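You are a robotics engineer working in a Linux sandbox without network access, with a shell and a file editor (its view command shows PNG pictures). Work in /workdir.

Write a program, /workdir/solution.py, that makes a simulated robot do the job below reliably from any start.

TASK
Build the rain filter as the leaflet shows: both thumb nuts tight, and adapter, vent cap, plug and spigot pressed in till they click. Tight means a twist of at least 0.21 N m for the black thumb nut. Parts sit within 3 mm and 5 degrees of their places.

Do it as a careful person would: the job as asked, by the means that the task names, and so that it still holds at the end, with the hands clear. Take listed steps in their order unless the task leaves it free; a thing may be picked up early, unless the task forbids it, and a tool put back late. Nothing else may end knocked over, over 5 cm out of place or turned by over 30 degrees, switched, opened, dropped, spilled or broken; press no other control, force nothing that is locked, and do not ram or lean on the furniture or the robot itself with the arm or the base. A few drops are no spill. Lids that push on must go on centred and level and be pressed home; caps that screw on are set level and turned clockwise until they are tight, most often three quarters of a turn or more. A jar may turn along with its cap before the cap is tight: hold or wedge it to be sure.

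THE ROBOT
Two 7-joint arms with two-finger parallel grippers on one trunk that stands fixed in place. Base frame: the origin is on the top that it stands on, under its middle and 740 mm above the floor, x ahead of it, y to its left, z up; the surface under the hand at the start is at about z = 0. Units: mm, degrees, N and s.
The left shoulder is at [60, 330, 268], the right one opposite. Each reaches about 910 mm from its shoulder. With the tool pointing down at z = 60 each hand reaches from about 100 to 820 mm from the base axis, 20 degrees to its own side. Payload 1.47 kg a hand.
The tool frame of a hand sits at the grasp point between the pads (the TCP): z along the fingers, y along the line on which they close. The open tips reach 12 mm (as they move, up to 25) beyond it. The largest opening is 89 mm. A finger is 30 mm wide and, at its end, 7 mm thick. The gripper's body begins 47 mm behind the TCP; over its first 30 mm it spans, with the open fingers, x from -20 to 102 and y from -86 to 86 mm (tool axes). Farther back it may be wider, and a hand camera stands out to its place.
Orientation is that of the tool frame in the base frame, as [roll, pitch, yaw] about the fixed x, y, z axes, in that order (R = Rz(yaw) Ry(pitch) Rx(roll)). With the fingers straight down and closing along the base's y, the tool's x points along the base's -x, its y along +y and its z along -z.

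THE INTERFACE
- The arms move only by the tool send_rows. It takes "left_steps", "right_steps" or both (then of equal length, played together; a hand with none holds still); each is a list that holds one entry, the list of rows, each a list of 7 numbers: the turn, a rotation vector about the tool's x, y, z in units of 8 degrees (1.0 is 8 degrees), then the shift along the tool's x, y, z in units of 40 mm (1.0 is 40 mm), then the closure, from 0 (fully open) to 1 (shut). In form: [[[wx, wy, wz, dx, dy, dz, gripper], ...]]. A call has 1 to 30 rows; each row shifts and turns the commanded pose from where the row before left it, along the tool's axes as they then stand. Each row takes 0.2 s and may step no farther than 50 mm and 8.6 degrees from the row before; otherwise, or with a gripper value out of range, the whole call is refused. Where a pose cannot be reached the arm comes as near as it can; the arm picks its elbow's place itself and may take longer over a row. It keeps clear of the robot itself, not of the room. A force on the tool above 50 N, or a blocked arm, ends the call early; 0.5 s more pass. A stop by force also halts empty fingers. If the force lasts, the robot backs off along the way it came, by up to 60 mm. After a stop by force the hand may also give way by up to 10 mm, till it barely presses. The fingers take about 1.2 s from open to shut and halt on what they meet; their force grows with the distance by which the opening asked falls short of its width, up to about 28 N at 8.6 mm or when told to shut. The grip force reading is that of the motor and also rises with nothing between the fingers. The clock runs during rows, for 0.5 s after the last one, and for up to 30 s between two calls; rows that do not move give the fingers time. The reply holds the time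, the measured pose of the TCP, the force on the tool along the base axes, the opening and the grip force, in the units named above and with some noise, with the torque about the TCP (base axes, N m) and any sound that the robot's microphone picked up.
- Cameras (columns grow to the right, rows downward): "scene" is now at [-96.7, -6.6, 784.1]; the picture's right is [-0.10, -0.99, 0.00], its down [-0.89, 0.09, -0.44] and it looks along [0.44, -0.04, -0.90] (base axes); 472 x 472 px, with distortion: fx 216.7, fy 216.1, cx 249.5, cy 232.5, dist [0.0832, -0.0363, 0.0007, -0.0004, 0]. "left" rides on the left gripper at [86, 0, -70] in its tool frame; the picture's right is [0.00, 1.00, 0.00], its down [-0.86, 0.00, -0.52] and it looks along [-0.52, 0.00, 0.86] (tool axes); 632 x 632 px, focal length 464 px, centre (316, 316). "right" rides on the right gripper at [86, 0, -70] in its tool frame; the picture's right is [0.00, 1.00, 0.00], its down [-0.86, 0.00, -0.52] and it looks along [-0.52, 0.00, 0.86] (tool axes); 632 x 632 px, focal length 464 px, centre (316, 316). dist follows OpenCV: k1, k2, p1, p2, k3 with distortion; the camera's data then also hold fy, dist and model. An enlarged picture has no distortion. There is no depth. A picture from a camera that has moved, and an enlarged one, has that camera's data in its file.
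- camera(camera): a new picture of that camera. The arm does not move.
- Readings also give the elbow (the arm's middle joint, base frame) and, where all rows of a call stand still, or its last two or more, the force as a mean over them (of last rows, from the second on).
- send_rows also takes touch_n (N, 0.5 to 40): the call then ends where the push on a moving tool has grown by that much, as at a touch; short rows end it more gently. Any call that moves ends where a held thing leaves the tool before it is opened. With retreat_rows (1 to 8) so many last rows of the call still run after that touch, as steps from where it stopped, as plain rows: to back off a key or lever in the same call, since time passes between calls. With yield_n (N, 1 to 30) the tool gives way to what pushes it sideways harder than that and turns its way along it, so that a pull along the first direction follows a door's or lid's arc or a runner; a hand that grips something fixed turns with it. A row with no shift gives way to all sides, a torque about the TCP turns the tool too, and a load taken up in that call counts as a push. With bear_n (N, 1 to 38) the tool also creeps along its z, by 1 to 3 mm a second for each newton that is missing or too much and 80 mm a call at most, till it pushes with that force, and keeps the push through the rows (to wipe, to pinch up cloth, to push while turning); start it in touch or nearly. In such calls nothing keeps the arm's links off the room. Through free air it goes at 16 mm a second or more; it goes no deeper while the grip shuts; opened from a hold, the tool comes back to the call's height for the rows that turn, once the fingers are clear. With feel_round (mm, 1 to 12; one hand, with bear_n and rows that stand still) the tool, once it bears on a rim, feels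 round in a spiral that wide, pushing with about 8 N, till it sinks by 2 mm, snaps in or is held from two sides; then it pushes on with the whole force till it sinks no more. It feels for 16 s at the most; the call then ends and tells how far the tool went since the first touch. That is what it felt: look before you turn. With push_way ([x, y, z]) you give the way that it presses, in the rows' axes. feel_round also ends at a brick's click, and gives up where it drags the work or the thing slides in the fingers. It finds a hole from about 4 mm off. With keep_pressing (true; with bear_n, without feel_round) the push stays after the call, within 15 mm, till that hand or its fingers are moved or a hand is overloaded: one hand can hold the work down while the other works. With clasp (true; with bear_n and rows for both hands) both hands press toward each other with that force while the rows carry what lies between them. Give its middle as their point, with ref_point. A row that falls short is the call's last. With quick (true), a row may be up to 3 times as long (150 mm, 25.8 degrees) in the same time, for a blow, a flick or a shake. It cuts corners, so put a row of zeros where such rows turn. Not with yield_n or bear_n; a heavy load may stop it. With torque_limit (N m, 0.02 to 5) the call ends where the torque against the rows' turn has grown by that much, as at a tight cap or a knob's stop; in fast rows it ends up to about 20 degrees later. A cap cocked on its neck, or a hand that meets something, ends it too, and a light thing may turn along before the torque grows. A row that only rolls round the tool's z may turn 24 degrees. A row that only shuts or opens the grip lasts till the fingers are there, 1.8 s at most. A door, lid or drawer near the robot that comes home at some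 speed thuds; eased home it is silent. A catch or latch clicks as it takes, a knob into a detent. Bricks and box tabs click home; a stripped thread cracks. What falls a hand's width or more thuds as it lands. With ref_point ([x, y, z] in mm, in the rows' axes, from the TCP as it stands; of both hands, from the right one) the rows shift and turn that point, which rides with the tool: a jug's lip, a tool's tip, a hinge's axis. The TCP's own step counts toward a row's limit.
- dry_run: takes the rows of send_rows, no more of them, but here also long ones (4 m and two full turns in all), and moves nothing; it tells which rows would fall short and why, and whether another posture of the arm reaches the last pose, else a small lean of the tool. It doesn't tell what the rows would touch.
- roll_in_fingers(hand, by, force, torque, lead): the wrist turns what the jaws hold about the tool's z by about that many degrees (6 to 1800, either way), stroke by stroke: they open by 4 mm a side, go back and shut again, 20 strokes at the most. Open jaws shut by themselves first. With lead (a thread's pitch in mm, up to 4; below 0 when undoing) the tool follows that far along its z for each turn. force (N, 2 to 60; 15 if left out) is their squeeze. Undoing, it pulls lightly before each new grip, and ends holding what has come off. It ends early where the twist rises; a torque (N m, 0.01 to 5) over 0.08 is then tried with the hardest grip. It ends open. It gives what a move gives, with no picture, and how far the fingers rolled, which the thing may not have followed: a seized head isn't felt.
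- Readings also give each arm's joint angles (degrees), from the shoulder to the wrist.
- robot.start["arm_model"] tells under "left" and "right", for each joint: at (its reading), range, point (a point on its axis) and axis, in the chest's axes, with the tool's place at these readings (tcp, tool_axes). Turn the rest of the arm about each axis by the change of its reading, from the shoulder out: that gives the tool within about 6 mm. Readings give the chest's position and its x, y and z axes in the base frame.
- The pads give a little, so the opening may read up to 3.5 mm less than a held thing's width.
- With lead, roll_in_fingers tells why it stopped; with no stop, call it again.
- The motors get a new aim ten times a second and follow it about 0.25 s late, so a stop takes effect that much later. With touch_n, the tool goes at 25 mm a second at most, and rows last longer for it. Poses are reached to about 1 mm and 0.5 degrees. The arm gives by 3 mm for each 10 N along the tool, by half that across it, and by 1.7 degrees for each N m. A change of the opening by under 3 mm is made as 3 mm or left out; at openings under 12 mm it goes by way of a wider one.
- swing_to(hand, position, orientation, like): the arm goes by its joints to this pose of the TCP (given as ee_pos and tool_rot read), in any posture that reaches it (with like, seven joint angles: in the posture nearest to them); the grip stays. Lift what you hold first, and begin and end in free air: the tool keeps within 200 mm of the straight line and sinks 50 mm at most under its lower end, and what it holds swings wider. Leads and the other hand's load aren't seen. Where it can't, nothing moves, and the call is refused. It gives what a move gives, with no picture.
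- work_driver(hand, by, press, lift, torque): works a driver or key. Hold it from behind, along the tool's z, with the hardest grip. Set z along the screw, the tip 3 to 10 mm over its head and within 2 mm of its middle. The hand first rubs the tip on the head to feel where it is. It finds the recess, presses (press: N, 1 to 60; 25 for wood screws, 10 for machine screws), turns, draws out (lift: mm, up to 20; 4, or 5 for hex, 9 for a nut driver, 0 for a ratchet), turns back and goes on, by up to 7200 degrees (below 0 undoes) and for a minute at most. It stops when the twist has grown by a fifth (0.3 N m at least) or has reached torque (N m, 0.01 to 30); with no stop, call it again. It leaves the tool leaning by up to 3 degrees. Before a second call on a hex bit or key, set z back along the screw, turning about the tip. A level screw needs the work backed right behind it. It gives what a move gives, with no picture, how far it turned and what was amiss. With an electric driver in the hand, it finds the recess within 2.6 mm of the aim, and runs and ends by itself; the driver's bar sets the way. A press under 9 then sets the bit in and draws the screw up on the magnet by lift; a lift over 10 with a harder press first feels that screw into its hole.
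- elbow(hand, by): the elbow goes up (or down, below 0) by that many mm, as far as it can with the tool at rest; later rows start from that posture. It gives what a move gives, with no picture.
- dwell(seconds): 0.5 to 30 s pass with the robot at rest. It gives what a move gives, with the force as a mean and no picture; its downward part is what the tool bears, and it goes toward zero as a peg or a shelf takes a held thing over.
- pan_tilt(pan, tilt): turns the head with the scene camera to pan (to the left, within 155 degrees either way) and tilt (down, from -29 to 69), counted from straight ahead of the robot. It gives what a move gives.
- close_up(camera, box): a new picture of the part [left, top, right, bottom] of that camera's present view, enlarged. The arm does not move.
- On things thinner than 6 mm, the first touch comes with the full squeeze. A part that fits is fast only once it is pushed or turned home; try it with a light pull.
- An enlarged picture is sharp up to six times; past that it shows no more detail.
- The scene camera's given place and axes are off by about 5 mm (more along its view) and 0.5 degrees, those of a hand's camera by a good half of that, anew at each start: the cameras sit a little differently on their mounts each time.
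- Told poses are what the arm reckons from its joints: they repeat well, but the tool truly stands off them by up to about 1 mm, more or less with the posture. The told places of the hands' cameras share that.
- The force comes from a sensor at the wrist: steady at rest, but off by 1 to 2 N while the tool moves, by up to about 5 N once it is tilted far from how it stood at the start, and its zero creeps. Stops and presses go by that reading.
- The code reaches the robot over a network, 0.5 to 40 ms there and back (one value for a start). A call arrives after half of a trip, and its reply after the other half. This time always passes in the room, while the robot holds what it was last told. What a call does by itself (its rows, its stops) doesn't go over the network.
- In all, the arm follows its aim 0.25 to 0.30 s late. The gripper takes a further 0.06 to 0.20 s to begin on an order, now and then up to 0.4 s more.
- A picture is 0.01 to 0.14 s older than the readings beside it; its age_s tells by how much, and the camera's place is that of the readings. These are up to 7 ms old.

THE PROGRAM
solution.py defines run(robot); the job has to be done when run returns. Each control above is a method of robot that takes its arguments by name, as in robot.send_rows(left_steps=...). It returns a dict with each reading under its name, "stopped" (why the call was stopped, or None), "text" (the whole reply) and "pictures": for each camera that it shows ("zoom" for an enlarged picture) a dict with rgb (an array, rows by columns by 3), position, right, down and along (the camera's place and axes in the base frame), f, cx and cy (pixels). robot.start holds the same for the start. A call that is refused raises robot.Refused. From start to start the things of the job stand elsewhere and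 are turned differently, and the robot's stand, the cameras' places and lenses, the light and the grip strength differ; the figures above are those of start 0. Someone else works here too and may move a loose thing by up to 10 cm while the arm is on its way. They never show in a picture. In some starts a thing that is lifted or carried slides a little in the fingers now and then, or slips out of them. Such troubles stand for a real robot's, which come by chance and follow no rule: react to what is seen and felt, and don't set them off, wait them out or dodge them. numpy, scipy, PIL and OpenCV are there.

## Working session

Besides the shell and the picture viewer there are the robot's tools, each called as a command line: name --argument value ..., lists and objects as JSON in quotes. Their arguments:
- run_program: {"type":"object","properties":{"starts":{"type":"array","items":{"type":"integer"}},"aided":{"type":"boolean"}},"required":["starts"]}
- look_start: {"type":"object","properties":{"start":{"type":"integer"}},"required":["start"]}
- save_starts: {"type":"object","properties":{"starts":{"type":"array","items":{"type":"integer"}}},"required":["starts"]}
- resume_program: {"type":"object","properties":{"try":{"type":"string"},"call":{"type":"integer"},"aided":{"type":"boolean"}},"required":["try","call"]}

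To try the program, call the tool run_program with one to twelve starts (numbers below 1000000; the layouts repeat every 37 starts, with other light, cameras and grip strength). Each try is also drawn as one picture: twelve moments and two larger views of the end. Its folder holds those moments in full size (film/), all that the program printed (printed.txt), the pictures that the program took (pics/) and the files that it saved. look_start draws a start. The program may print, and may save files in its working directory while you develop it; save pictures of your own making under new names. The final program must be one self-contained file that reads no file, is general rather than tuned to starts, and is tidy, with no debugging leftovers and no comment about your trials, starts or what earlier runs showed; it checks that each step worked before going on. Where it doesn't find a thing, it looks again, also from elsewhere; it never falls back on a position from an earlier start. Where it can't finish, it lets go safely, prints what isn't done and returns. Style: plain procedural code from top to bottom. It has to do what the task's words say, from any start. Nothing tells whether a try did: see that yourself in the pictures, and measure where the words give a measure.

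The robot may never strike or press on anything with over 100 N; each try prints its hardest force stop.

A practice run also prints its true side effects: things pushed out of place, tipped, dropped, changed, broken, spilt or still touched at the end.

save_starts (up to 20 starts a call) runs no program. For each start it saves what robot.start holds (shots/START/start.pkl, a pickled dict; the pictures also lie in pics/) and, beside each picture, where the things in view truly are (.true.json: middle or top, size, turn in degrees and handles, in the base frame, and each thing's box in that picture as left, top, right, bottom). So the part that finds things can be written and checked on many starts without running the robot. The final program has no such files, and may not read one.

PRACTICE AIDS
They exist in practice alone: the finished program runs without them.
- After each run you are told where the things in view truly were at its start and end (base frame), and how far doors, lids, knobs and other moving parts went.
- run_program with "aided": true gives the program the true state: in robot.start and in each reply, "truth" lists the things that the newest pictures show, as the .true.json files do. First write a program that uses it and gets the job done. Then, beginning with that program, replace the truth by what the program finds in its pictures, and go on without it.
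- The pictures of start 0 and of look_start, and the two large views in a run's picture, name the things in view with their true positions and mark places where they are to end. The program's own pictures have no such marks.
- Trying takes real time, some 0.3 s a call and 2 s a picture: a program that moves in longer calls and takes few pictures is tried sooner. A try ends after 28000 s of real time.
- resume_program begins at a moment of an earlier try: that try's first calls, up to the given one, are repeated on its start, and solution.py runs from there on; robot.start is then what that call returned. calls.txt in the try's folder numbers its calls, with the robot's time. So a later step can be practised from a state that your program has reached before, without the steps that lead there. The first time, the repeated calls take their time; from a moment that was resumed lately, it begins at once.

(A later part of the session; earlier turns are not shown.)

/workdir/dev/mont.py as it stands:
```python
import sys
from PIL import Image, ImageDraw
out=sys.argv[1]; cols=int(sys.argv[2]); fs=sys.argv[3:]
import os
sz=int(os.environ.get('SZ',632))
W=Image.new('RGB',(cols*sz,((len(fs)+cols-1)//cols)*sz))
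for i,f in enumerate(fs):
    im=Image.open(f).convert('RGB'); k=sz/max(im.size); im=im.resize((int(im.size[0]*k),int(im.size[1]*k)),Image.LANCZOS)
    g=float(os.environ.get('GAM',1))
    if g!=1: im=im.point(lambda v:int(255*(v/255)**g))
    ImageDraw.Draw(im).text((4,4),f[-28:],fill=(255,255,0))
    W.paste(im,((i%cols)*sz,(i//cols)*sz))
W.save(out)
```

```bash
cd /workdir; ls runs; cat runs/*_start9/printed.txt | cut -c1-260 | sed 's/ q=\[[^]]*\]//; s/stop=None//'
```

```text
003_start0
004_start0
005_start0
006_start0
007_start0
008_start5
009_start5
010_start5
011_start22
011_start23
011_start30
011_start9
lid left 0 34.0 24.0 [ 41.   8.   0. 134.   0.  38. -49.] [ 55. -13.  -0. 149.   0.  44. -35.]
   shut t=19.9 p=[390.3, 39.8, 81.5] rot=[-180.0, -0.1, -89.9] F=[0.1, 0.0, 0.1] M=[-0.01, 0.0, -0.01] w=12.0 g=25.6  
   above t=27.3 p=[259.8, 40.0, 161.4] rot=[-180.0, 0.0, -89.9] F=[0.1, 0.2, -1.3] M=[-0.03, 0.02, 0.0] w=12.0 g=24.9  
   in [260.   40.  125.9] t=29.8 p=[260.2, 39.3, 126.5] rot=[-180.0, -0.1, -89.9] F=[0.0, 0.1, 0.1] M=[-0.16, 0.0, -0.01] w=12.0 g=25.0 stop=stopped in row 2 (left hand): the force on the tool changed by as much as was asked; th
   open t=31.4 p=[260.3, 39.3, 126.4] rot=[-180.0, -0.1, -89.9] F=[0.0, 0.2, 0.2] M=[-0.03, 0.01, 0.0] w=24.3 g=0.1  
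   back t=32.6 p=[260.1, 39.9, 187.0] rot=[180.0, -0.2, -89.9] F=[0.0, 0.1, 0.0] M=[-0.02, 0.0, 0.0] w=24.3 g=0.1  
   truth [([260.0, 40.0, 109.0], -90.0, 0, [95.0, 122.0])] goal [260.  40.  94.]
first nut right 0 51.4 41.4 [ -4.  -6.   0. 164.  -0.  22.   4.] [ 69.  21.  -0. 107.  -0.  52. -21.]
   shut t=59.9 p=[356.1, -348.6, 28.2] rot=[-180.0, 0.1, -7.6] F=[0.1, -0.2, 0.2] M=[0.03, 0.01, 0.01] w=30.1 g=25.4  
   above t=71.2 p=[260.2, 177.5, 161.4] rot=[-180.0, 0.2, 90.0] F=[0.1, 0.0, -0.3] M=[-0.01, 0.01, 0.0] w=30.1 g=25.1  
   in [260.  178.  125.7] t=73.2 p=[260.3, 177.3, 135.4] rot=[180.0, -0.2, 90.0] F=[0.4, 0.5, 0.8] M=[-0.06, 0.04, 0.02] w=30.1 g=25.1 stop=stopped in row 2 (right hand): the force on the tool changed by as much as was asked; th
sign 1.0
   stroke 136 t=77.9 p=[259.3, 178.2, 135.0] rot=[179.9, 0.1, -176.5] F=[0.0, -0.1, 0.1] M=[0.03, 0.0, 0.0] w=38.1 g=0.0  
   stroke 363 t=84.3 p=[259.5, 178.1, 134.1] rot=[179.8, 0.2, -172.6] F=[0.2, 0.0, 0.1] M=[0.0, 0.03, 0.0] w=38.4 g=0.0  
   stroke 592 t=90.9 p=[260.0, 177.9, 133.2] rot=[179.9, 0.2, -172.1] F=[0.0, 0.0, 0.0] M=[0.0, -0.01, 0.0] w=38.4 g=0.0  
   stroke 822 t=97.1 p=[260.6, 177.9, 132.1] rot=[179.9, 0.2, -172.4] F=[-0.3, 0.0, 0.2] M=[0.01, -0.04, 0.0] w=38.1 g=0.0  
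   stroke 1052 t=103.5 p=[260.0, 178.1, 130.8] rot=[179.9, 0.1, -172.4] F=[0.1, -0.1, 0.0] M=[0.01, 0.0, 0.0] w=38.7 g=0.1  
   stroke 1282 t=110.4 p=[259.8, 177.6, 129.4] rot=[180.0, 0.1, -172.0] F=[0.0, 0.0, 0.1] M=[-0.01, 0.0, -0.01] w=38.4 g=0.3  
   stroke 1511 t=117.0 p=[259.8, 178.1, 128.7] rot=[179.7, 0.0, -171.7] F=[-0.1, -0.2, 0.1] M=[0.02, -0.03, 0.01] w=37.6 g=0.0  
   stroke 1742 t=123.1 p=[259.6, 177.8, 127.6] rot=[179.9, 0.0, -172.0] F=[0.0, 0.0, 0.1] M=[-0.02, 0.0, 0.0] w=38.4 g=0.0  
   stroke 1951 t=128.9 p=[259.1, 178.0, 126.8] rot=[179.9, 0.2, -171.7] F=[-0.1, 0.0, 0.0] M=[0.0, -0.03, 0.0] w=38.4 g=0.1  
   grip t=130.1 p=[260.1, 177.8, 126.8] rot=[180.0, 0.1, -171.8] F=[0.9, -1.1, 0.0] M=[-0.05, 0.01, 0.01] w=29.1 g=22.3  
   slow t=139.5 p=[260.1, 177.7, 126.1] rot=[179.9, -0.1, -13.8] F=[-0.1, 0.2, 0.2] M=[0.28, -0.2, -0.02] w=29.1 g=27.3 stop=stopped in row 28 (right hand): the torque grew by the amount asked; the commanded pose is now the meas
   tight t=140.7 p=[260.1, 177.7, 126.0] rot=[179.9, -0.1, -15.6] F=[0.6, 1.2, 0.1] M=[-0.16, 0.02, 0.09] w=29.1 g=28.0  
   tight t=141.8 p=[260.1, 177.8, 125.9] rot=[179.8, -0.1, -17.3] F=[-0.1, -0.3, 1.2] M=[-0.41, 0.11, 0.16] w=29.1 g=27.4  
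   tight t=143.0 p=[260.1, 177.8, 125.9] rot=[179.8, 0.0, -19.4] F=[-0.3, -0.8, 1.7] M=[-0.35, 0.12, 0.24] w=29.1 g=27.7  
   tight t=144.2 p=[260.1, 177.8, 125.8] rot=[179.8, -0.1, -21.3] F=[0.2, 0.0, 0.0] M=[0.32, -0.23, 0.15] w=29.1 g=27.7  
   tight t=145.4 p=[260.1, 177.8, 125.7] rot=[179.9, -0.1, -23.4] F=[0.7, 1.0, 0.0] M=[0.22, -0.17, 0.17] w=29.1 g=27.3  
   tight t=146.6 p=[260.1, 177.8, 125.6] rot=[179.9, -0.1, -25.0] F=[0.1, 0.6, 0.1] M=[-0.22, 0.1, 0.22] w=29.1 g=27.5  
   tight t=148.5 p=[260.1, 177.8, 125.7] rot=[179.9, -0.1, -27.3] F=[-0.5, -1.1, 0.1] M=[-0.07, 0.03, 0.25] w=29.1 g=28.0  
   tight t=149.7 p=[260.1, 177.8, 125.8] rot=[179.9, -0.1, -29.1] F=[1.0, 1.6, -0.1] M=[-0.13, 0.13, 0.23] w=29.1 g=27.7  
   tight t=150.9 p=[259.8, 178.0, 125.8] rot=[179.9, -0.1, -34.1] F=[0.2, 1.0, 0.0] M=[-0.23, 0.15, 0.3] w=29.6 g=28.1  
   tight t=152.1 p=[259.7, 178.1, 125.9] rot=[179.9, 0.0, -39.0] F=[0.1, 1.0, 0.0] M=[-0.19, 0.16, 0.25] w=29.6 g=28.0  
   tight t=153.2 p=[260.0, 177.9, 126.0] rot=[179.9, 0.0, -44.1] F=[-0.6, -1.0, -0.1] M=[0.06, -0.1, 0.24] w=30.1 g=27.7  
   tight t=154.4 p=[260.1, 177.8, 126.0] rot=[179.9, -0.1, -49.5] F=[0.6, 0.3, 0.0] M=[-0.26, 0.15, 0.1] w=29.6 g=28.0  
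   tight t=155.6 p=[259.8, 178.6, 126.0] rot=[-180.0, 0.0, -54.6] F=[-0.9, 1.6, 0.0] M=[-0.24, 0.2, 0.16] w=29.1 g=27.8  
   tight t=156.8 p=[260.3, 177.8, 126.2] rot=[-179.9, 0.1, -58.9] F=[-0.4, 0.0, -0.2] M=[0.08, -0.09, 0.37] w=28.8 g=27.2  
   open t=158.8 p=[260.3, 177.8, 126.0] rot=[-180.0, 0.0, -59.6] F=[0.0, 0.1, -0.1] M=[-0.03, -0.02, 0.0] w=40.8 g=0.1  
   back t=159.9 p=[260.0, 178.0, 186.2] rot=[-179.9, 0.1, -59.7] F=[0.0, 0.0, -0.2] M=[-0.01, -0.01, 0.0] w=40.8 g=0.0  
   truth [([260.0, 178.0, 108.0], 167.0, 0, [100.0, 116.0]), ([438.0, -321.0, 8.0], 98.0, 0, [0.0, 16.0])] goal [260. 178.  97.]
adapter left 0 79.8 69.8 [ -2.   9.  -0. 139.  -0.  31.  86.] [ 47. -29.   0. 158.  -0.  51.  47.]
   shut t=189.6 p=[479.1, 346.4, 49.8] rot=[180.0, -0.1, 88.0] F=[0.0, -0.1, 0.3] M=[0.05, 0.01, 0.01] w=57.9 g=23.3  
   above t=197.7 p=[259.3, 111.6, 180.6] rot=[-179.9, 0.1, 0.1] F=[0.1, -0.3, -0.4] M=[0.05, 0.03, -0.01] w=57.9 g=23.8  
   in [260.  112.  146.4] t=199.8 p=[260.4, 111.9, 152.9] rot=[180.0, -0.1, 0.1] F=[0.0, 0.0, 0.9] M=[0.03, 0.02, 0.0] w=57.9 g=23.2 stop=stopped in row 2 (left hand): the force on the tool changed by as much as was asked; the co
   push [-0.   0.1 -4. ] t=200.8 p=[260.8, 111.5, 152.8] rot=[179.9, -0.2, 0.2] F=[0.1, 1.5, 8.0] M=[0.09, 0.06, 0.0] w=57.9 g=23.0  
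   push [-0.   0.5 -8. ] t=201.8 p=[261.3, 111.3, 152.6] rot=[179.9, -0.1, 0.1] F=[-3.8, 3.9, 17.2] M=[0.15, 0.16, 0.0] w=57.9 g=23.5  
   push [ -1.    1.6 -12. ] t=202.7 p=[260.7, 111.8, 151.5] rot=[179.8, -0.2, 0.2] F=[-5.7, 5.2, 23.9] M=[0.22, 0.17, 0.0] w=57.9 g=23.7  heard: snap
   push [ -2.4   3.  -16. ] t=203.7 p=[260.8, 111.8, 150.4] rot=[179.6, -0.6, 0.2] F=[-3.5, 3.2, 26.0] M=[0.21, 0.09, 0.01] w=57.9 g=23.7  
   unwound t=205.1 p=[260.9, 111.8, 150.3] rot=[179.7, -0.5, 0.2] F=[0.6, -2.0, -3.9] M=[-0.22, -0.38, -0.01] w=57.9 g=23.4  
   pull t=206.3 p=[260.9, 111.9, 150.4] rot=[179.7, -0.5, 0.2] F=[4.1, -5.5, -12.1] M=[-0.2, -0.29, 0.02] w=57.9 g=23.0  
   open t=209.1 p=[260.9, 111.8, 150.3] rot=[179.7, -0.5, 0.2] F=[0.1, -0.3, 0.1] M=[0.05, 0.02, 0.0] w=70.1 g=0.0  
   back t=210.3 p=[260.5, 112.5, 212.9] rot=[179.6, 0.0, 0.2] F=[0.2, -0.3, -0.1] M=[0.05, 0.03, -0.01] w=70.1 g=0.1  
   truth [([260.0, 112.0, 124.0], -90.0, 0, [102.0, 145.0])] goal [260. 112.  97.]
vent cap left 0 37.0 36.0 [ 56.  25.   0. 119.   0.  35. -17.] [ 62.  -0.   0. 136.   0.  45.   2.]
   shut t=222.9 p=[346.3, -92.2, 28.9] rot=[179.9, 0.1, -73.0] F=[0.1, -0.3, 0.2] M=[0.05, 0.01, 0.0] w=23.7 g=27.4  
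   above t=230.4 p=[259.2, -41.9, 161.6] rot=[179.6, 0.0, -60.1] F=[0.1, -0.1, -0.3] M=[0.03, 0.02, -0.01] w=23.7 g=27.2  
   in [260.  -42.  125.9] t=232.6 p=[260.4, -42.2, 131.0] rot=[180.0, -0.2, -60.1] F=[0.3, -0.2, 0.9] M=[0.05, 0.05, 0.0] w=23.7 g=27.3 stop=stopped in row 2 (left hand): the force on the tool changed by as much as was asked; the c
   push [ 0. -0. -4.] t=233.6 p=[260.8, -42.6, 131.1] rot=[179.9, -0.3, -60.1] F=[-1.5, 0.9, 7.8] M=[0.12, 0.07, 0.0] w=23.7 g=27.2  
   push [-0.4  0.2 -8. ] t=234.6 p=[260.8, -42.6, 130.9] rot=[180.0, -0.3, -60.1] F=[-2.5, 5.1, 15.7] M=[0.2, 0.09, 0.0] w=23.7 g=27.2  
   push [ -1.    1.5 -12. ] t=235.5 p=[260.4, -42.5, 129.7] rot=[-180.0, -0.6, -60.0] F=[-2.7, 6.8, 21.6] M=[0.19, 0.07, -0.01] w=23.7 g=27.6  heard: snap
   push [ -1.7   3.2 -16. ] t=236.5 p=[260.8, -42.7, 128.8] rot=[180.0, -1.0, -60.1] F=[-3.1, 3.7, 25.6] M=[0.12, 0.07, 0.0] w=23.7 g=26.9  
   unwound t=237.9 p=[260.9, -42.8, 128.9] rot=[179.9, -0.5, -60.1] F=[1.3, -4.6, -4.5] M=[-0.15, -0.07, 0.01] w=23.7 g=28.0  
   pull t=239.1 p=[260.9, -42.7, 129.0] rot=[179.9, -0.5, -60.1] F=[3.1, -7.9, -11.1] M=[-0.19, -0.09, 0.0] w=23.7 g=27.1  
   open t=241.9 p=[260.9, -42.8, 128.8] rot=[179.9, -0.5, -60.1] F=[0.1, -0.2, 0.0] M=[0.04, 0.01, 0.0] w=35.5 g=0.1  
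   back t=243.1 p=[260.0, -42.2, 191.7] rot=[-179.8, -0.1, -60.1] F=[0.1, -0.2, 0.0] M=[0.03, 0.02, -0.01] w=35.5 g=0.0  
   truth [([260.0, -42.0, 110.0], 75.0, 0, [101.0, 120.0])] goal [260. -42.  97.]
Traceback (most recent call last):
  File "solution.py", line 738, in run
    plan=pick(job,name,goal,way); h=plan.hand; bring(job,name,plan,way); T=plan.put.pose; d=unit(way)
  File "solution.py", line 702, in pick
    h=plan.hand; take=plan.take
      ^^^^^^^^^
AttributeError: 'NoneType' object has no attribute 'hand'
```

```bash
cd /workdir; for k in 22 23 30; do echo == $k; cat runs/011_start$k/printed.txt | sed 's/ q=\[[^]]*\]//; s/stop=None//' | grep -v -e stroke -e above -e 'back t' -e '^ *File' -e dict_keys| cut -c1-175 | awk '/^first nut/{p=1} p' | awk '/^spigot/{exit} {print}' | sed 's/t=[0-9.]* //'; done
```

```text
== 22
first nut right 0 42.4 41.4 [ 75.  -0.  -0. 158.   0.  23. -54.] [ 69.  21.   0. 107.   0.  52. -21.]
   shut p=[148.1, -10.0, 28.4] rot=[179.9, 0.2, 129.0] F=[0.3, -0.1, 0.4] M=[0.0, 0.03, -0.01] w=29.9 g=24.4  
   in [260.  178.  125.7] p=[260.0, 178.1, 136.2] rot=[-179.9, 0.1, 90.2] F=[0.3, 0.1, 0.6] M=[-0.02, 0.06, 0.01] w=29.9 g=24.0 stop=stopped in row 2 (right hand): the 
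sign 1.0
   grip p=[260.1, 178.3, 128.0] rot=[179.9, 0.1, -170.5] F=[0.6, 1.8, 0.0] M=[0.06, 0.05, -0.02] w=29.3 g=22.5  
   slow p=[259.7, 178.5, 127.1] rot=[179.8, -0.3, -12.3] F=[0.0, 0.0, 0.2] M=[0.33, -0.19, -0.06] w=29.3 g=28.1 stop=stopped in row 29 (right hand): the torque grew by
   tight p=[259.7, 178.5, 127.0] rot=[179.7, -0.3, -13.7] F=[1.1, 1.9, 0.1] M=[-0.21, 0.13, 0.12] w=29.3 g=27.5  
   tight p=[259.7, 178.5, 126.9] rot=[179.7, -0.3, -15.6] F=[1.1, 1.9, -0.3] M=[-0.17, 0.18, 0.09] w=29.3 g=27.7  
   tight p=[259.7, 178.5, 126.7] rot=[179.7, -0.3, -17.7] F=[-0.7, -1.7, 1.2] M=[-0.09, 0.09, 0.19] w=29.3 g=26.8  
   tight p=[259.7, 178.5, 126.6] rot=[179.7, -0.3, -19.6] F=[1.1, 2.7, -0.1] M=[-0.04, 0.01, 0.09] w=29.3 g=27.7  
   tight p=[259.9, 178.2, 126.2] rot=[179.8, -0.3, -21.8] F=[-0.4, -1.6, 0.0] M=[0.36, -0.07, 0.26] w=29.3 g=27.5  
   tight p=[259.9, 178.2, 126.2] rot=[179.8, -0.3, -23.5] F=[1.0, 1.7, -0.2] M=[-0.11, -0.01, 0.1] w=29.3 g=27.3  
   tight p=[259.9, 178.2, 126.1] rot=[179.8, -0.3, -25.7] F=[-0.4, -1.9, -0.2] M=[0.31, -0.05, 0.33] w=29.3 g=27.3  
   tight p=[259.9, 178.3, 126.1] rot=[179.9, -0.3, -27.5] F=[-0.2, -1.2, 0.0] M=[0.39, -0.2, 0.37] w=29.3 g=27.3  
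   tight p=[259.8, 178.3, 126.1] rot=[179.9, -0.3, -32.4] F=[0.9, 1.4, 0.1] M=[-0.09, 0.05, 0.26] w=29.3 g=27.7  
   tight p=[259.2, 178.9, 126.1] rot=[179.9, -0.2, -37.4] F=[-2.6, -0.4, -0.1] M=[0.12, 0.1, 0.27] w=29.7 g=27.8  
   tight p=[260.2, 178.1, 126.1] rot=[179.9, -0.1, -42.5] F=[0.1, 0.5, -0.4] M=[-0.1, 0.2, 0.13] w=29.9 g=27.7  
   tight p=[260.1, 178.1, 126.1] rot=[180.0, -0.6, -47.9] F=[0.1, -0.8, 0.0] M=[0.17, -0.1, 0.18] w=29.7 g=27.9  
   tight p=[260.2, 177.9, 126.1] rot=[180.0, -0.7, -52.9] F=[0.4, -3.6, 0.0] M=[0.0, -0.07, 0.17] w=29.7 g=27.3  
   tight p=[259.7, 178.6, 126.1] rot=[-179.9, -0.6, -57.4] F=[1.1, 1.7, -0.1] M=[-0.13, 0.09, 0.12] w=28.8 g=27.3  
   open p=[259.5, 178.6, 127.2] rot=[-179.9, -0.6, -57.9] F=[0.0, -0.6, 0.0] M=[0.1, 0.0, -0.01] w=40.7 g=0.1  
   truth [([260.0, 178.0, 108.0], -74.0, 0, [100.0, 116.0]), ([74.0, -141.0, 8.0], -6.0, 0, [0.0, 16.0])] goal [260. 178.  97.]
adapter left 0 79.8 69.8 [ 11.  10.   0. 138.  -0.  32. -13.] [ 47. -29.  -0. 158.   0.  51.  47.]
   shut p=[477.3, 248.0, 49.4] rot=[-180.0, -0.1, -24.1] F=[-0.3, -0.4, 0.5] M=[0.08, -0.04, 0.01] w=58.1 g=27.8  
   in [260.  112.  146.4] p=[260.8, 111.5, 152.7] rot=[-179.9, 0.0, 0.1] F=[2.2, 0.4, 0.9] M=[0.12, -0.12, 0.01] w=58.1 g=28.1 stop=stopped in row 2 (left hand): the f
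   push [ 0.6  0.2 -4. ] p=[261.0, 111.4, 152.6] rot=[179.9, -0.1, 0.0] F=[-0.3, 0.4, 8.5] M=[0.12, -0.04, 0.01] w=58.1 g=27.5  
   push [ 0.6  0.4 -8. ] p=[261.6, 111.1, 152.2] rot=[180.0, -0.1, 0.0] F=[-3.4, 4.1, 17.9] M=[0.22, 0.05, 0.01] w=58.1 g=26.9  
   push [ -0.2   1.6 -12. ] p=[261.7, 111.1, 152.1] rot=[179.9, -0.1, 0.0] F=[-5.0, 5.2, 25.7] M=[0.29, 0.11, 0.01] w=58.1 g=27.7  
   push [ -1.4   3.  -16. ] p=[261.3, 112.0, 151.5] rot=[179.8, -0.3, 0.0] F=[-5.4, 5.1, 30.2] M=[0.33, 0.11, 0.01] w=58.1 g=27.7  heard: snap
   push [ -2.7   4.4 -20. ] p=[261.2, 111.8, 148.6] rot=[179.5, -0.8, 0.0] F=[-1.0, 3.8, 30.9] M=[0.3, 0.0, -0.01] w=58.1 g=27.4  
   unwound p=[261.2, 111.8, 148.7] rot=[179.6, -0.6, 0.0] F=[4.5, -2.6, -8.0] M=[-0.3, -0.52, -0.02] w=58.1 g=27.9  
   pull p=[261.2, 111.9, 148.8] rot=[179.6, -0.5, 0.0] F=[9.6, -8.3, -17.5] M=[-0.17, -0.4, -0.04] w=58.1 g=26.5  
   open p=[261.3, 111.8, 148.7] rot=[179.7, -0.4, 0.0] F=[-0.2, -0.4, -0.1] M=[0.07, -0.02, 0.03] w=70.0 g=0.1  
   truth [([261.0, 112.0, 124.0], -90.0, 0, [102.0, 145.0])] goal [260. 112.  97.]
vent cap left 0 46.0 36.0 [ 78.  19.   0. 129.  -0.  32.   7.] [ 62.  -0.   0. 136.  -0.  45.   2.]
   shut p=[161.4, -127.7, 28.9] rot=[-179.6, -0.1, -70.9] F=[-0.2, -0.7, 0.0] M=[0.11, -0.04, 0.01] w=23.5 g=27.9  
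   in [260.  -42.  125.9] p=[259.9, -42.1, 131.0] rot=[-179.8, -0.2, -59.8] F=[-0.3, -0.1, 0.7] M=[0.1, -0.05, 0.03] w=23.5 g=27.8 stop=stopped in row 2 (left hand): t
   push [-0.   0.2 -4. ] p=[260.2, -42.0, 130.8] rot=[-179.8, -0.4, -59.8] F=[-1.5, 1.5, 7.7] M=[0.15, 0.01, 0.03] w=23.5 g=27.5  
   push [-0.4  0.7 -8. ] p=[260.1, -41.7, 129.5] rot=[-179.7, -0.3, -59.7] F=[-2.5, 4.9, 14.6] M=[0.31, -0.01, 0.02] w=23.5 g=27.4  heard: snap
   push [ -0.9   2.1 -12. ] p=[260.2, -41.7, 129.4] rot=[-179.9, -0.4, -59.8] F=[-4.4, 6.5, 21.7] M=[0.19, -0.05, 0.01] w=23.5 g=27.6  
   unwound p=[260.2, -41.8, 129.5] rot=[-179.9, -0.1, -59.8] F=[2.3, -1.7, -1.4] M=[-0.02, -0.18, -0.01] w=23.5 g=27.1  
   pull p=[260.2, -41.8, 129.6] rot=[-179.9, 0.0, -59.8] F=[4.2, -5.1, -8.8] M=[-0.05, -0.19, 0.0] w=23.5 g=28.0  
   open p=[260.2, -41.9, 130.6] rot=[-179.9, 0.0, -59.8] F=[-0.3, -0.7, 0.1] M=[0.11, -0.05, 0.0] w=35.6 g=0.0  
   truth [([260.0, -42.0, 110.0], 165.0, 0, [101.0, 120.0])] goal [260. -42.  97.]
plug left 80 48.0 38.0 [ 77.  31.  -2. 108. -14.  38. -99.] [ 71. -15.   1. 163. -20.  45. -94.]
   shut p=[226.1, -214.9, 43.0] rot=[-180.0, 10.2, 175.0] F=[-0.3, -0.8, 0.1] M=[0.11, -0.04, 0.05] w=26.0 g=22.4  
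   in [175.  106.2  63.8] p=[174.1, 106.3, 64.3] rot=[164.9, 9.5, 177.1] F=[-2.1, -0.9, 0.0] M=[0.1, 0.04, 0.02] w=25.5 g=27.5 stop=stopped in row 2 (left hand): the f
   push [4. 0. 0.] p=[175.4, 105.6, 64.8] rot=[164.8, 9.1, 177.3] F=[-13.1, -1.9, 3.2] M=[0.15, 0.22, 0.25] w=25.5 g=27.3  heard: snap
   push [ 8.  -0.2  0.8] p=[175.7, 105.6, 64.9] rot=[164.8, 8.7, 177.1] F=[-26.1, -4.0, 1.3] M=[0.07, 0.41, 0.27] w=25.5 g=27.2  
   unwound p=[175.3, 105.5, 64.8] rot=[164.6, 9.7, 177.0] F=[2.0, -1.7, 1.7] M=[0.07, 0.02, -0.02] w=25.5 g=27.4  
   pull p=[175.1, 105.5, 64.8] rot=[164.6, 10.2, 177.0] F=[12.5, -1.3, 0.5] M=[0.08, -0.22, -0.08] w=25.5 g=27.2  
   open p=[174.3, 106.8, 63.7] rot=[164.6, 9.5, 177.0] F=[-0.5, -0.7, -0.1] M=[0.11, -0.04, -0.01] w=37.6 g=0.1  
   truth [([194.0, 112.0, 42.0], -90.0, 90, [27.0, 57.0])] goal [199. 112.  42.]
== 23
first nut right 0 51.4 41.4 [ -3.  24.   0. 121.   0.  35.  -2.] [ 64.   5.  -0. 129.   0.  46. -26.]
   shut p=[561.2, -354.2, 29.2] rot=[-179.8, -0.1, -0.8] F=[-0.2, -0.1, 0.2] M=[0.01, -0.03, 0.01] w=28.9 g=23.9  
   in [260.   78.  125.7] p=[260.6, 78.2, 136.4] rot=[179.9, 0.0, 90.0] F=[0.6, -0.1, 0.8] M=[0.03, 0.06, 0.0] w=28.9 g=23.5 stop=stopped in row 2 (right hand): the for
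sign 1.0
   grip p=[259.7, 77.4, 127.7] rot=[-179.8, -0.1, -177.5] F=[-0.5, -2.6, 1.1] M=[-0.03, -0.03, 0.0] w=29.6 g=24.5  
   slow p=[261.3, 76.9, 127.4] rot=[180.0, -0.2, -20.1] F=[0.9, 1.1, 0.0] M=[0.21, -0.03, -0.1] w=29.6 g=24.0 stop=stopped in row 29 (right hand): the torque grew by t
   tight p=[261.3, 76.9, 127.3] rot=[-180.0, -0.2, -21.6] F=[0.1, 0.2, 0.0] M=[0.07, 0.0, 0.14] w=29.6 g=24.3  
   tight p=[261.1, 76.9, 127.2] rot=[180.0, -0.2, -23.6] F=[-1.1, -0.4, -0.1] M=[0.29, -0.07, -0.02] w=29.1 g=23.5  
   tight p=[261.1, 76.9, 127.2] rot=[179.9, -0.1, -25.5] F=[-0.9, -0.9, 1.5] M=[-0.31, -0.02, 0.06] w=29.1 g=23.7  
   tight p=[261.0, 76.9, 127.1] rot=[-180.0, -0.1, -27.4] F=[-0.6, -0.5, 1.1] M=[-0.32, 0.01, 0.09] w=29.1 g=23.9  
   tight p=[261.0, 76.9, 127.1] rot=[179.9, -0.2, -29.3] F=[-0.9, -1.9, 2.0] M=[-0.17, -0.06, 0.1] w=29.1 g=23.8  
   tight p=[261.0, 76.9, 127.0] rot=[179.9, -0.2, -31.3] F=[-0.7, -1.1, 0.1] M=[0.3, -0.13, 0.12] w=29.1 g=23.5  
   tight p=[260.9, 76.9, 126.9] rot=[180.0, -0.2, -33.3] F=[0.3, 0.7, -0.1] M=[-0.03, -0.02, 0.34] w=29.1 g=24.2  
   tight p=[260.9, 77.0, 126.9] rot=[179.9, -0.2, -35.3] F=[1.1, 3.0, 0.1] M=[0.1, -0.17, 0.25] w=28.9 g=23.1  
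   tight p=[260.5, 77.3, 126.6] rot=[179.9, -0.1, -40.2] F=[-0.2, 2.1, 0.2] M=[-0.13, -0.08, 0.22] w=28.9 g=22.7  
   tight p=[260.7, 77.3, 126.5] rot=[179.8, -0.1, -44.9] F=[-2.9, -0.7, 0.3] M=[-0.17, 0.23, 0.31] w=29.1 g=23.0  
   tight p=[261.0, 76.8, 126.5] rot=[180.0, 0.1, -50.4] F=[-0.3, 0.1, 0.0] M=[-0.1, 0.12, 0.3] w=29.1 g=24.0  
   tight p=[260.7, 77.1, 126.4] rot=[-180.0, 0.1, -54.9] F=[-0.6, 2.6, -1.0] M=[0.01, -0.09, 0.26] w=29.6 g=24.6  
   tight p=[261.2, 76.1, 126.4] rot=[-179.9, -0.3, -60.5] F=[-1.6, -2.9, -0.1] M=[-0.02, -0.05, 0.32] w=29.9 g=25.4  
   tight p=[260.8, 76.7, 126.4] rot=[-179.9, 0.0, -65.4] F=[0.6, 1.9, -3.3] M=[0.03, -0.15, 0.19] w=29.6 g=24.8  
   open p=[261.0, 77.2, 127.2] rot=[-180.0, 0.0, -65.9] F=[-0.3, -0.3, 0.1] M=[0.03, -0.04, 0.02] w=41.6 g=0.0  
   truth [([260.0, 78.0, 108.0], -31.0, 0, [100.0, 116.0]), ([469.0, -226.0, 8.0], -102.0, 0, [0.0, 16.0])] goal [260.  78.  97.]
adapter right 0 79.8 69.8 [76. 40.  0. 91.  0. 50. 83.] [ 60.  -7.  -0. 140.   0.  48.  60.]
   shut p=[209.6, 267.0, 49.3] rot=[-180.0, 0.0, -7.0] F=[-0.4, -0.3, 0.4] M=[0.03, -0.06, 0.01] w=58.0 g=23.0  
   in [260.   12.  146.4] p=[258.9, 10.6, 152.5] rot=[179.9, 0.0, 0.0] F=[-3.3, -1.7, 1.7] M=[0.01, 0.05, 0.01] w=58.0 g=23.5 stop=stopped in row 2 (right hand): the f
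   bear 12 p=[259.0, 11.1, 152.4] rot=[179.8, 0.1, -0.1] F=[-6.3, -8.6, 13.0] M=[-0.12, 0.14, 0.0] w=58.0 g=23.4  
   bear 22 p=[259.3, 11.1, 152.2] rot=[179.8, 0.0, 0.0] F=[-8.3, -10.4, 20.8] M=[-0.24, 0.18, 0.0] w=58.0 g=23.6  
   bear 30 p=[260.6, 10.5, 144.7] rot=[179.6, -0.2, -0.1] F=[-7.1, -14.5, 26.0] M=[-0.39, 0.08, 0.04] w=58.0 g=24.8  heard: snap
   pull p=[260.7, 10.4, 144.6] rot=[179.6, -0.2, -0.1] F=[-3.8, -10.9, 19.5] M=[-0.39, 0.1, 0.07] w=58.0 g=23.8  
   open p=[260.7, 10.3, 144.4] rot=[179.7, -0.3, -0.1] F=[-0.2, -0.2, 0.2] M=[0.02, -0.02, 0.01] w=69.9 g=0.1  
   truth [([260.0, 11.0, 124.0], 90.0, 0, [102.0, 145.0])] goal [260.  12.  97.]
vent cap right 0 37.0 36.0 [ 23.  18.  -0. 131.  -0.  31. -37.] [ 43. -31.  -0. 163.   0.  48.  -2.]
   shut p=[483.7, -154.1, 29.2] rot=[-179.7, -0.3, 60.2] F=[-0.2, -0.3, 0.1] M=[0.03, -0.04, 0.01] w=23.9 g=22.5  
   in [ 260.  -142.   125.9] p=[260.6, -142.1, 131.0] rot=[-179.8, -0.2, 45.4] F=[0.0, -0.2, 0.7] M=[0.03, -0.03, 0.01] w=23.9 g=22.2 stop=stopped in row 2 (right hand
   bear 12 p=[260.7, -142.0, 130.8] rot=[-179.9, -0.3, 45.4] F=[-2.2, -5.3, 12.2] M=[-0.08, 0.03, 0.01] w=23.9 g=22.6  
   bear 22 p=[261.4, -141.7, 126.5] rot=[-179.8, -0.3, 45.4] F=[-6.6, -6.0, 21.0] M=[-0.15, 0.07, 0.01] w=23.9 g=23.0  heard: snap
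   pull p=[261.4, -141.7, 126.5] rot=[-179.8, -0.4, 45.4] F=[-3.3, -3.0, 13.8] M=[-0.06, 0.03, 0.01] w=23.9 g=23.2  
   open p=[261.4, -141.8, 126.5] rot=[-179.8, -0.3, 45.4] F=[-0.3, -0.4, 0.0] M=[0.05, -0.05, 0.01] w=35.9 g=0.1  
   truth [([260.0, -143.0, 110.0], 166.0, 0, [101.0, 120.0])] goal [ 260. -142.   97.]
plug left 80 48.0 38.0 [  70.   50.   -1.   76.   -8.   47. -134.] [ 72.  -7.   1. 157. -20.  29. -89.]
   shut p=[327.1, -303.0, 43.3] rot=[-179.8, 9.7, 152.2] F=[0.3, -0.1, 0.0] M=[0.03, 0.04, 0.01] w=26.0 g=23.8  
   in [175.   12.   64.5] p=[172.6, 12.0, 64.1] rot=[-179.9, 10.0, 179.9] F=[-1.8, 0.1, 0.0] M=[-0.03, 0.08, 0.01] w=26.0 g=22.9 stop=stopped in row 2 (left hand): the
   bear 12 p=[174.2, 11.7, 64.1] rot=[179.9, 9.8, -180.0] F=[-13.7, 1.0, 2.4] M=[0.02, 0.3, 0.12] w=26.0 g=23.8  heard: snap
   pull p=[174.1, 11.7, 64.1] rot=[179.9, 9.8, -180.0] F=[-6.2, 0.8, 1.4] M=[0.0, 0.19, 0.05] w=26.0 g=23.1  
   open p=[174.2, 11.7, 64.1] rot=[179.8, 9.7, 179.9] F=[0.2, 0.0, 0.0] M=[0.0, 0.03, 0.01] w=37.7 g=0.0  
   truth [([194.0, 12.0, 42.0], -90.0, 90, [29.0, 55.0])] goal [199.  12.  42.]
== 30
first nut left 0 51.4 41.4 [55. 52. -0. 72. -0. 55.  4.] [ 52. -20.   0. 155.  -0.  45. -38.]
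   shut p=[441.4, -215.2, 28.9] rot=[179.8, -0.3, -51.1] F=[0.1, -0.1, -0.1] M=[0.02, 0.03, 0.0] w=28.8 g=27.6  
   in [260.   78.  125.7] p=[260.7, 78.0, 142.7] rot=[180.0, -0.3, -89.8] F=[-0.3, 0.5, -0.7] M=[0.02, 0.06, 0.0] w=28.8 g=27.1 stop=stopped in row 2 (left hand): the f
sign -1.0
   grip p=[260.5, 78.4, 134.8] rot=[-180.0, 0.1, 76.5] F=[-1.0, 0.6, 0.5] M=[-0.03, 0.03, 0.02] w=30.0 g=24.4  
   slow p=[259.5, 78.0, 133.8] rot=[-179.8, -0.1, -149.0] F=[-2.0, -4.2, -0.4] M=[-0.02, 0.18, 0.03] w=30.0 g=24.0  
   tight p=[259.6, 78.1, 133.8] rot=[-179.8, -0.1, -150.9] F=[-1.8, -4.9, 0.2] M=[0.07, 0.14, 0.01] w=30.0 g=24.4  
   tight p=[259.6, 78.1, 133.8] rot=[-179.8, -0.2, -153.1] F=[0.2, -3.8, -0.1] M=[-0.07, 0.05, 0.02] w=30.0 g=24.4  
   tight p=[259.6, 78.1, 133.8] rot=[-179.9, -0.3, -154.9] F=[-2.1, -3.9, -0.2] M=[0.03, 0.1, 0.02] w=30.0 g=23.6  
   tight p=[259.6, 78.1, 133.8] rot=[-179.9, 0.0, -157.0] F=[-2.2, -2.9, -0.2] M=[-0.06, 0.05, 0.02] w=30.0 g=24.1  
   tight p=[259.6, 78.1, 133.7] rot=[-179.9, -0.2, -158.8] F=[-2.3, -3.8, -0.3] M=[0.04, 0.08, -0.01] w=30.0 g=24.3  
   tight p=[259.5, 78.0, 133.7] rot=[-180.0, 0.1, -161.0] F=[-2.0, -4.1, 0.2] M=[0.07, 0.11, 0.02] w=30.0 g=23.6  
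   tight p=[259.6, 78.0, 133.7] rot=[179.8, 0.0, -162.8] F=[-1.8, -3.9, 0.0] M=[0.05, 0.15, 0.02] w=30.0 g=24.2  
   tight p=[259.5, 78.1, 133.7] rot=[180.0, 0.2, -165.0] F=[-2.2, -4.2, -0.2] M=[0.04, 0.11, 0.02] w=30.0 g=23.8  
   tight p=[259.6, 78.1, 133.7] rot=[179.8, 0.1, -169.8] F=[-2.3, -3.4, -0.4] M=[0.02, 0.11, 0.02] w=30.0 g=24.1  
   tight p=[259.6, 78.2, 133.7] rot=[179.9, 0.0, -174.6] F=[1.3, -5.1, -3.0] M=[0.03, 0.05, 0.02] w=30.0 g=23.8  
   tight p=[259.6, 78.2, 133.7] rot=[179.9, 0.0, -179.6] F=[2.0, -2.1, -2.3] M=[0.03, 0.05, 0.03] w=30.0 g=23.8  
   tight p=[259.6, 78.2, 133.7] rot=[179.9, 0.0, 175.4] F=[1.4, -2.1, -2.3] M=[0.01, 0.02, 0.01] w=30.0 g=23.2  
   tight p=[259.6, 78.2, 133.7] rot=[179.9, 0.0, 170.5] F=[1.2, -1.2, -2.7] M=[-0.01, 0.07, 0.03] w=30.0 g=24.2  
   tight p=[259.6, 78.3, 133.7] rot=[179.9, 0.0, 165.6] F=[0.7, -0.7, -2.8] M=[0.0, -0.01, -0.01] w=30.0 g=23.8  
   open p=[260.4, 78.4, 135.4] rot=[179.9, 0.0, 165.1] F=[0.1, 0.1, -0.1] M=[-0.01, 0.02, 0.0] w=40.8 g=0.1  
   truth [([260.0, 78.0, 108.0], 161.0, 0, [100.0, 116.0]), ([347.0, -197.0, 8.0], -132.0, 0, [0.0, 16.0])] goal [260.  78.  97.]
adapter right 0 79.8 69.8 [ 86.  13.  -0. 134.  -0.  33. -46.] [ 60.  -7.   0. 140.  -0.  48.  60.]
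   shut p=[92.4, 112.3, 48.9] rot=[-179.8, 0.3, 132.0] F=[-0.4, 0.1, 0.3] M=[-0.01, -0.1, 0.02] w=57.9 g=22.6  
   in [260.   12.  146.4] p=[260.3, 12.4, 152.2] rot=[179.8, 0.0, 0.2] F=[-0.3, 0.3, 1.0] M=[-0.02, -0.03, 0.01] w=57.9 g=23.2 stop=stopped in row 2 (right hand): the 
   bear 12 p=[260.8, 13.7, 152.1] rot=[-179.7, 0.1, 0.2] F=[-0.7, -2.0, 10.8] M=[-0.02, 0.09, 0.01] w=57.9 g=22.7  
   bear 22 p=[261.0, 13.9, 151.7] rot=[-179.8, -0.1, 0.2] F=[-3.3, -6.7, 21.6] M=[-0.22, 0.1, 0.0] w=57.9 g=22.9  
   bear 30 p=[261.7, 13.4, 143.5] rot=[180.0, -0.2, 0.1] F=[-2.5, -10.4, 25.5] M=[-0.33, 0.03, -0.02] w=57.9 g=23.7  heard: snap
   pull p=[261.2, 13.3, 143.3] rot=[-179.9, -0.2, 0.1] F=[-2.9, -8.0, 21.7] M=[-0.31, -0.03, 0.01] w=57.9 g=22.4  
   open p=[260.8, 12.8, 143.0] rot=[-179.9, 0.0, 0.1] F=[0.2, 0.0, -0.1] M=[-0.01, 0.02, 0.01] w=69.9 g=0.0  
   truth [([259.0, 13.0, 124.0], 90.0, 0, [102.0, 145.0])] goal [260.  12.  97.]
vent cap right 0 46.0 36.0 [ 11.  26.  -0. 118.  -0.  36.  -5.] [ 43. -31.   0. 164.  -0.  48.  -2.]
   shut p=[564.4, -232.1, 28.4] rot=[179.9, 0.1, 15.9] F=[-0.1, 0.0, -0.4] M=[-0.01, -0.01, 0.01] w=24.0 g=22.5  
   in [ 260.  -142.   125.9] p=[259.5, -142.5, 129.9] rot=[-180.0, 0.0, 45.2] F=[-1.0, -0.4, 1.2] M=[0.02, -0.06, 0.0] w=24.0 g=22.3 stop=stopped in row 2 (right hand)
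   bear 12 p=[260.6, -141.6, 129.7] rot=[-180.0, -0.3, 45.1] F=[-2.7, -3.1, 10.8] M=[-0.02, -0.02, -0.01] w=24.0 g=23.0  
   bear 22 p=[261.2, -141.2, 128.1] rot=[179.9, -0.4, 45.1] F=[-5.3, -6.5, 23.8] M=[-0.09, 0.02, -0.01] w=24.0 g=22.6  
   bear 30 p=[260.9, -141.5, 126.5] rot=[-180.0, -0.2, 45.1] F=[-10.0, -9.8, 31.0] M=[-0.19, 0.14, -0.01] w=24.0 g=23.1  heard: snap
   pull p=[260.9, -141.5, 126.5] rot=[179.9, -0.3, 45.0] F=[-4.6, -8.3, 23.6] M=[-0.2, 0.09, 0.0] w=24.0 g=23.1  
   open p=[260.8, -141.6, 126.4] rot=[179.9, -0.3, 45.0] F=[-0.4, -0.3, -0.7] M=[0.04, -0.06, -0.01] w=36.3 g=0.1  
   truth [([261.0, -141.0, 110.0], 45.0, 0, [101.0, 120.0])] goal [ 260. -142.   97.]
plug left 90 33.0 38.0 [  74.   52.   -0.   70.   -0.   57. -100.] [  75.   16.   -0.  127.   -8.   67. -100.]
   shut p=[243.4, -314.2, 79.8] rot=[179.9, -0.2, -173.4] F=[0.4, 0.1, 0.0] M=[-0.01, 0.05, 0.0] w=16.8 g=0.1  stops so far: 1
plug left 90 33.0 38.0 [  74.   52.   -0.   70.   -0.   57. -100.] [  75.   16.   -0.  127.   -8.   67. -100.]
   shut p=[240.8, -315.4, 64.3] rot=[179.9, -0.4, -174.1] F=[0.0, -0.1, 0.0] M=[0.01, 0.01, 0.01] w=16.8 g=0.1  stops so far: 1
plug left 90 33.0 38.0 [  74.   52.   -0.   70.   -0.   57. -100.] [  75.   16.   -0.  127.   -8.   67. -100.]
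   shut p=[240.8, -315.8, 80.5] rot=[179.9, -0.1, -173.9] F=[0.1, 0.1, 0.0] M=[0.0, 0.01, 0.0] w=16.8 g=0.2  stops so far: 1
   in [179.    2.1  59.2] p=[181.3, 2.7, 59.3] rot=[150.1, -0.1, 179.6] F=[2.0, 0.1, 0.4] M=[-0.05, 0.26, 0.16] w=32.7 g=0.0  stops so far: 1
   bear 12 p=[192.9, 3.0, 58.9] rot=[150.2, 0.5, 177.5] F=[-11.5, 1.9, 1.3] M=[-0.26, -0.26, -0.71] w=32.7 g=0.0  stops so far: 1
   bear 22 p=[194.2, 3.0, 58.5] rot=[150.4, 0.7, 176.5] F=[-21.7, 3.2, 2.8] M=[-0.46, -0.53, -1.09] w=32.7 g=0.0  stops so far: 1
   bear 30 p=[194.2, 3.0, 58.5] rot=[150.4, 0.6, 176.5] F=[-29.8, 3.8, 4.2] M=[-0.52, -0.54, -0.98] w=32.7 g=0.1  stops so far: 1
   bear 38 p=[194.2, 3.0, 58.6] rot=[150.4, 0.5, 176.4] F=[-38.2, 4.1, 6.2] M=[-0.53, -0.58, -0.89] w=32.7 g=0.0  stops so far: 1
   pull p=[194.2, 3.0, 58.5] rot=[150.4, 0.6, 176.4] F=[-33.9, 4.9, 5.6] M=[-0.53, -0.57, -0.93] w=32.7 g=0.1  stops so far: 1
   open p=[194.2, 2.8, 58.2] rot=[150.7, 0.5, 176.4] F=[-38.4, 4.7, 5.9] M=[-0.84, -0.61, -0.88] w=37.5 g=0.1  stops so far: 1
   truth [([256.0, -314.0, 21.0], -84.0, 90, [8.0, 34.0])] goal [199.  12.  42.]
```

```bash
cd /workdir; F=($(ls runs/011_start22/pics/*.png)); G=($(ls runs/011_start30/pics/*.png)); n=${#F[@]}; m=${#G[@]}; GAM=0.75 SZ=470 python3 dev/mont.py v/a.png 4 ${F[@]:$((n-4)):4} ${G[@]:$((m-10)):8}; grep -n -B12 -A3 -m1 'stop\|50 N' runs/011_start30/calls.txt | tail -30
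```

```text
(no output)
```

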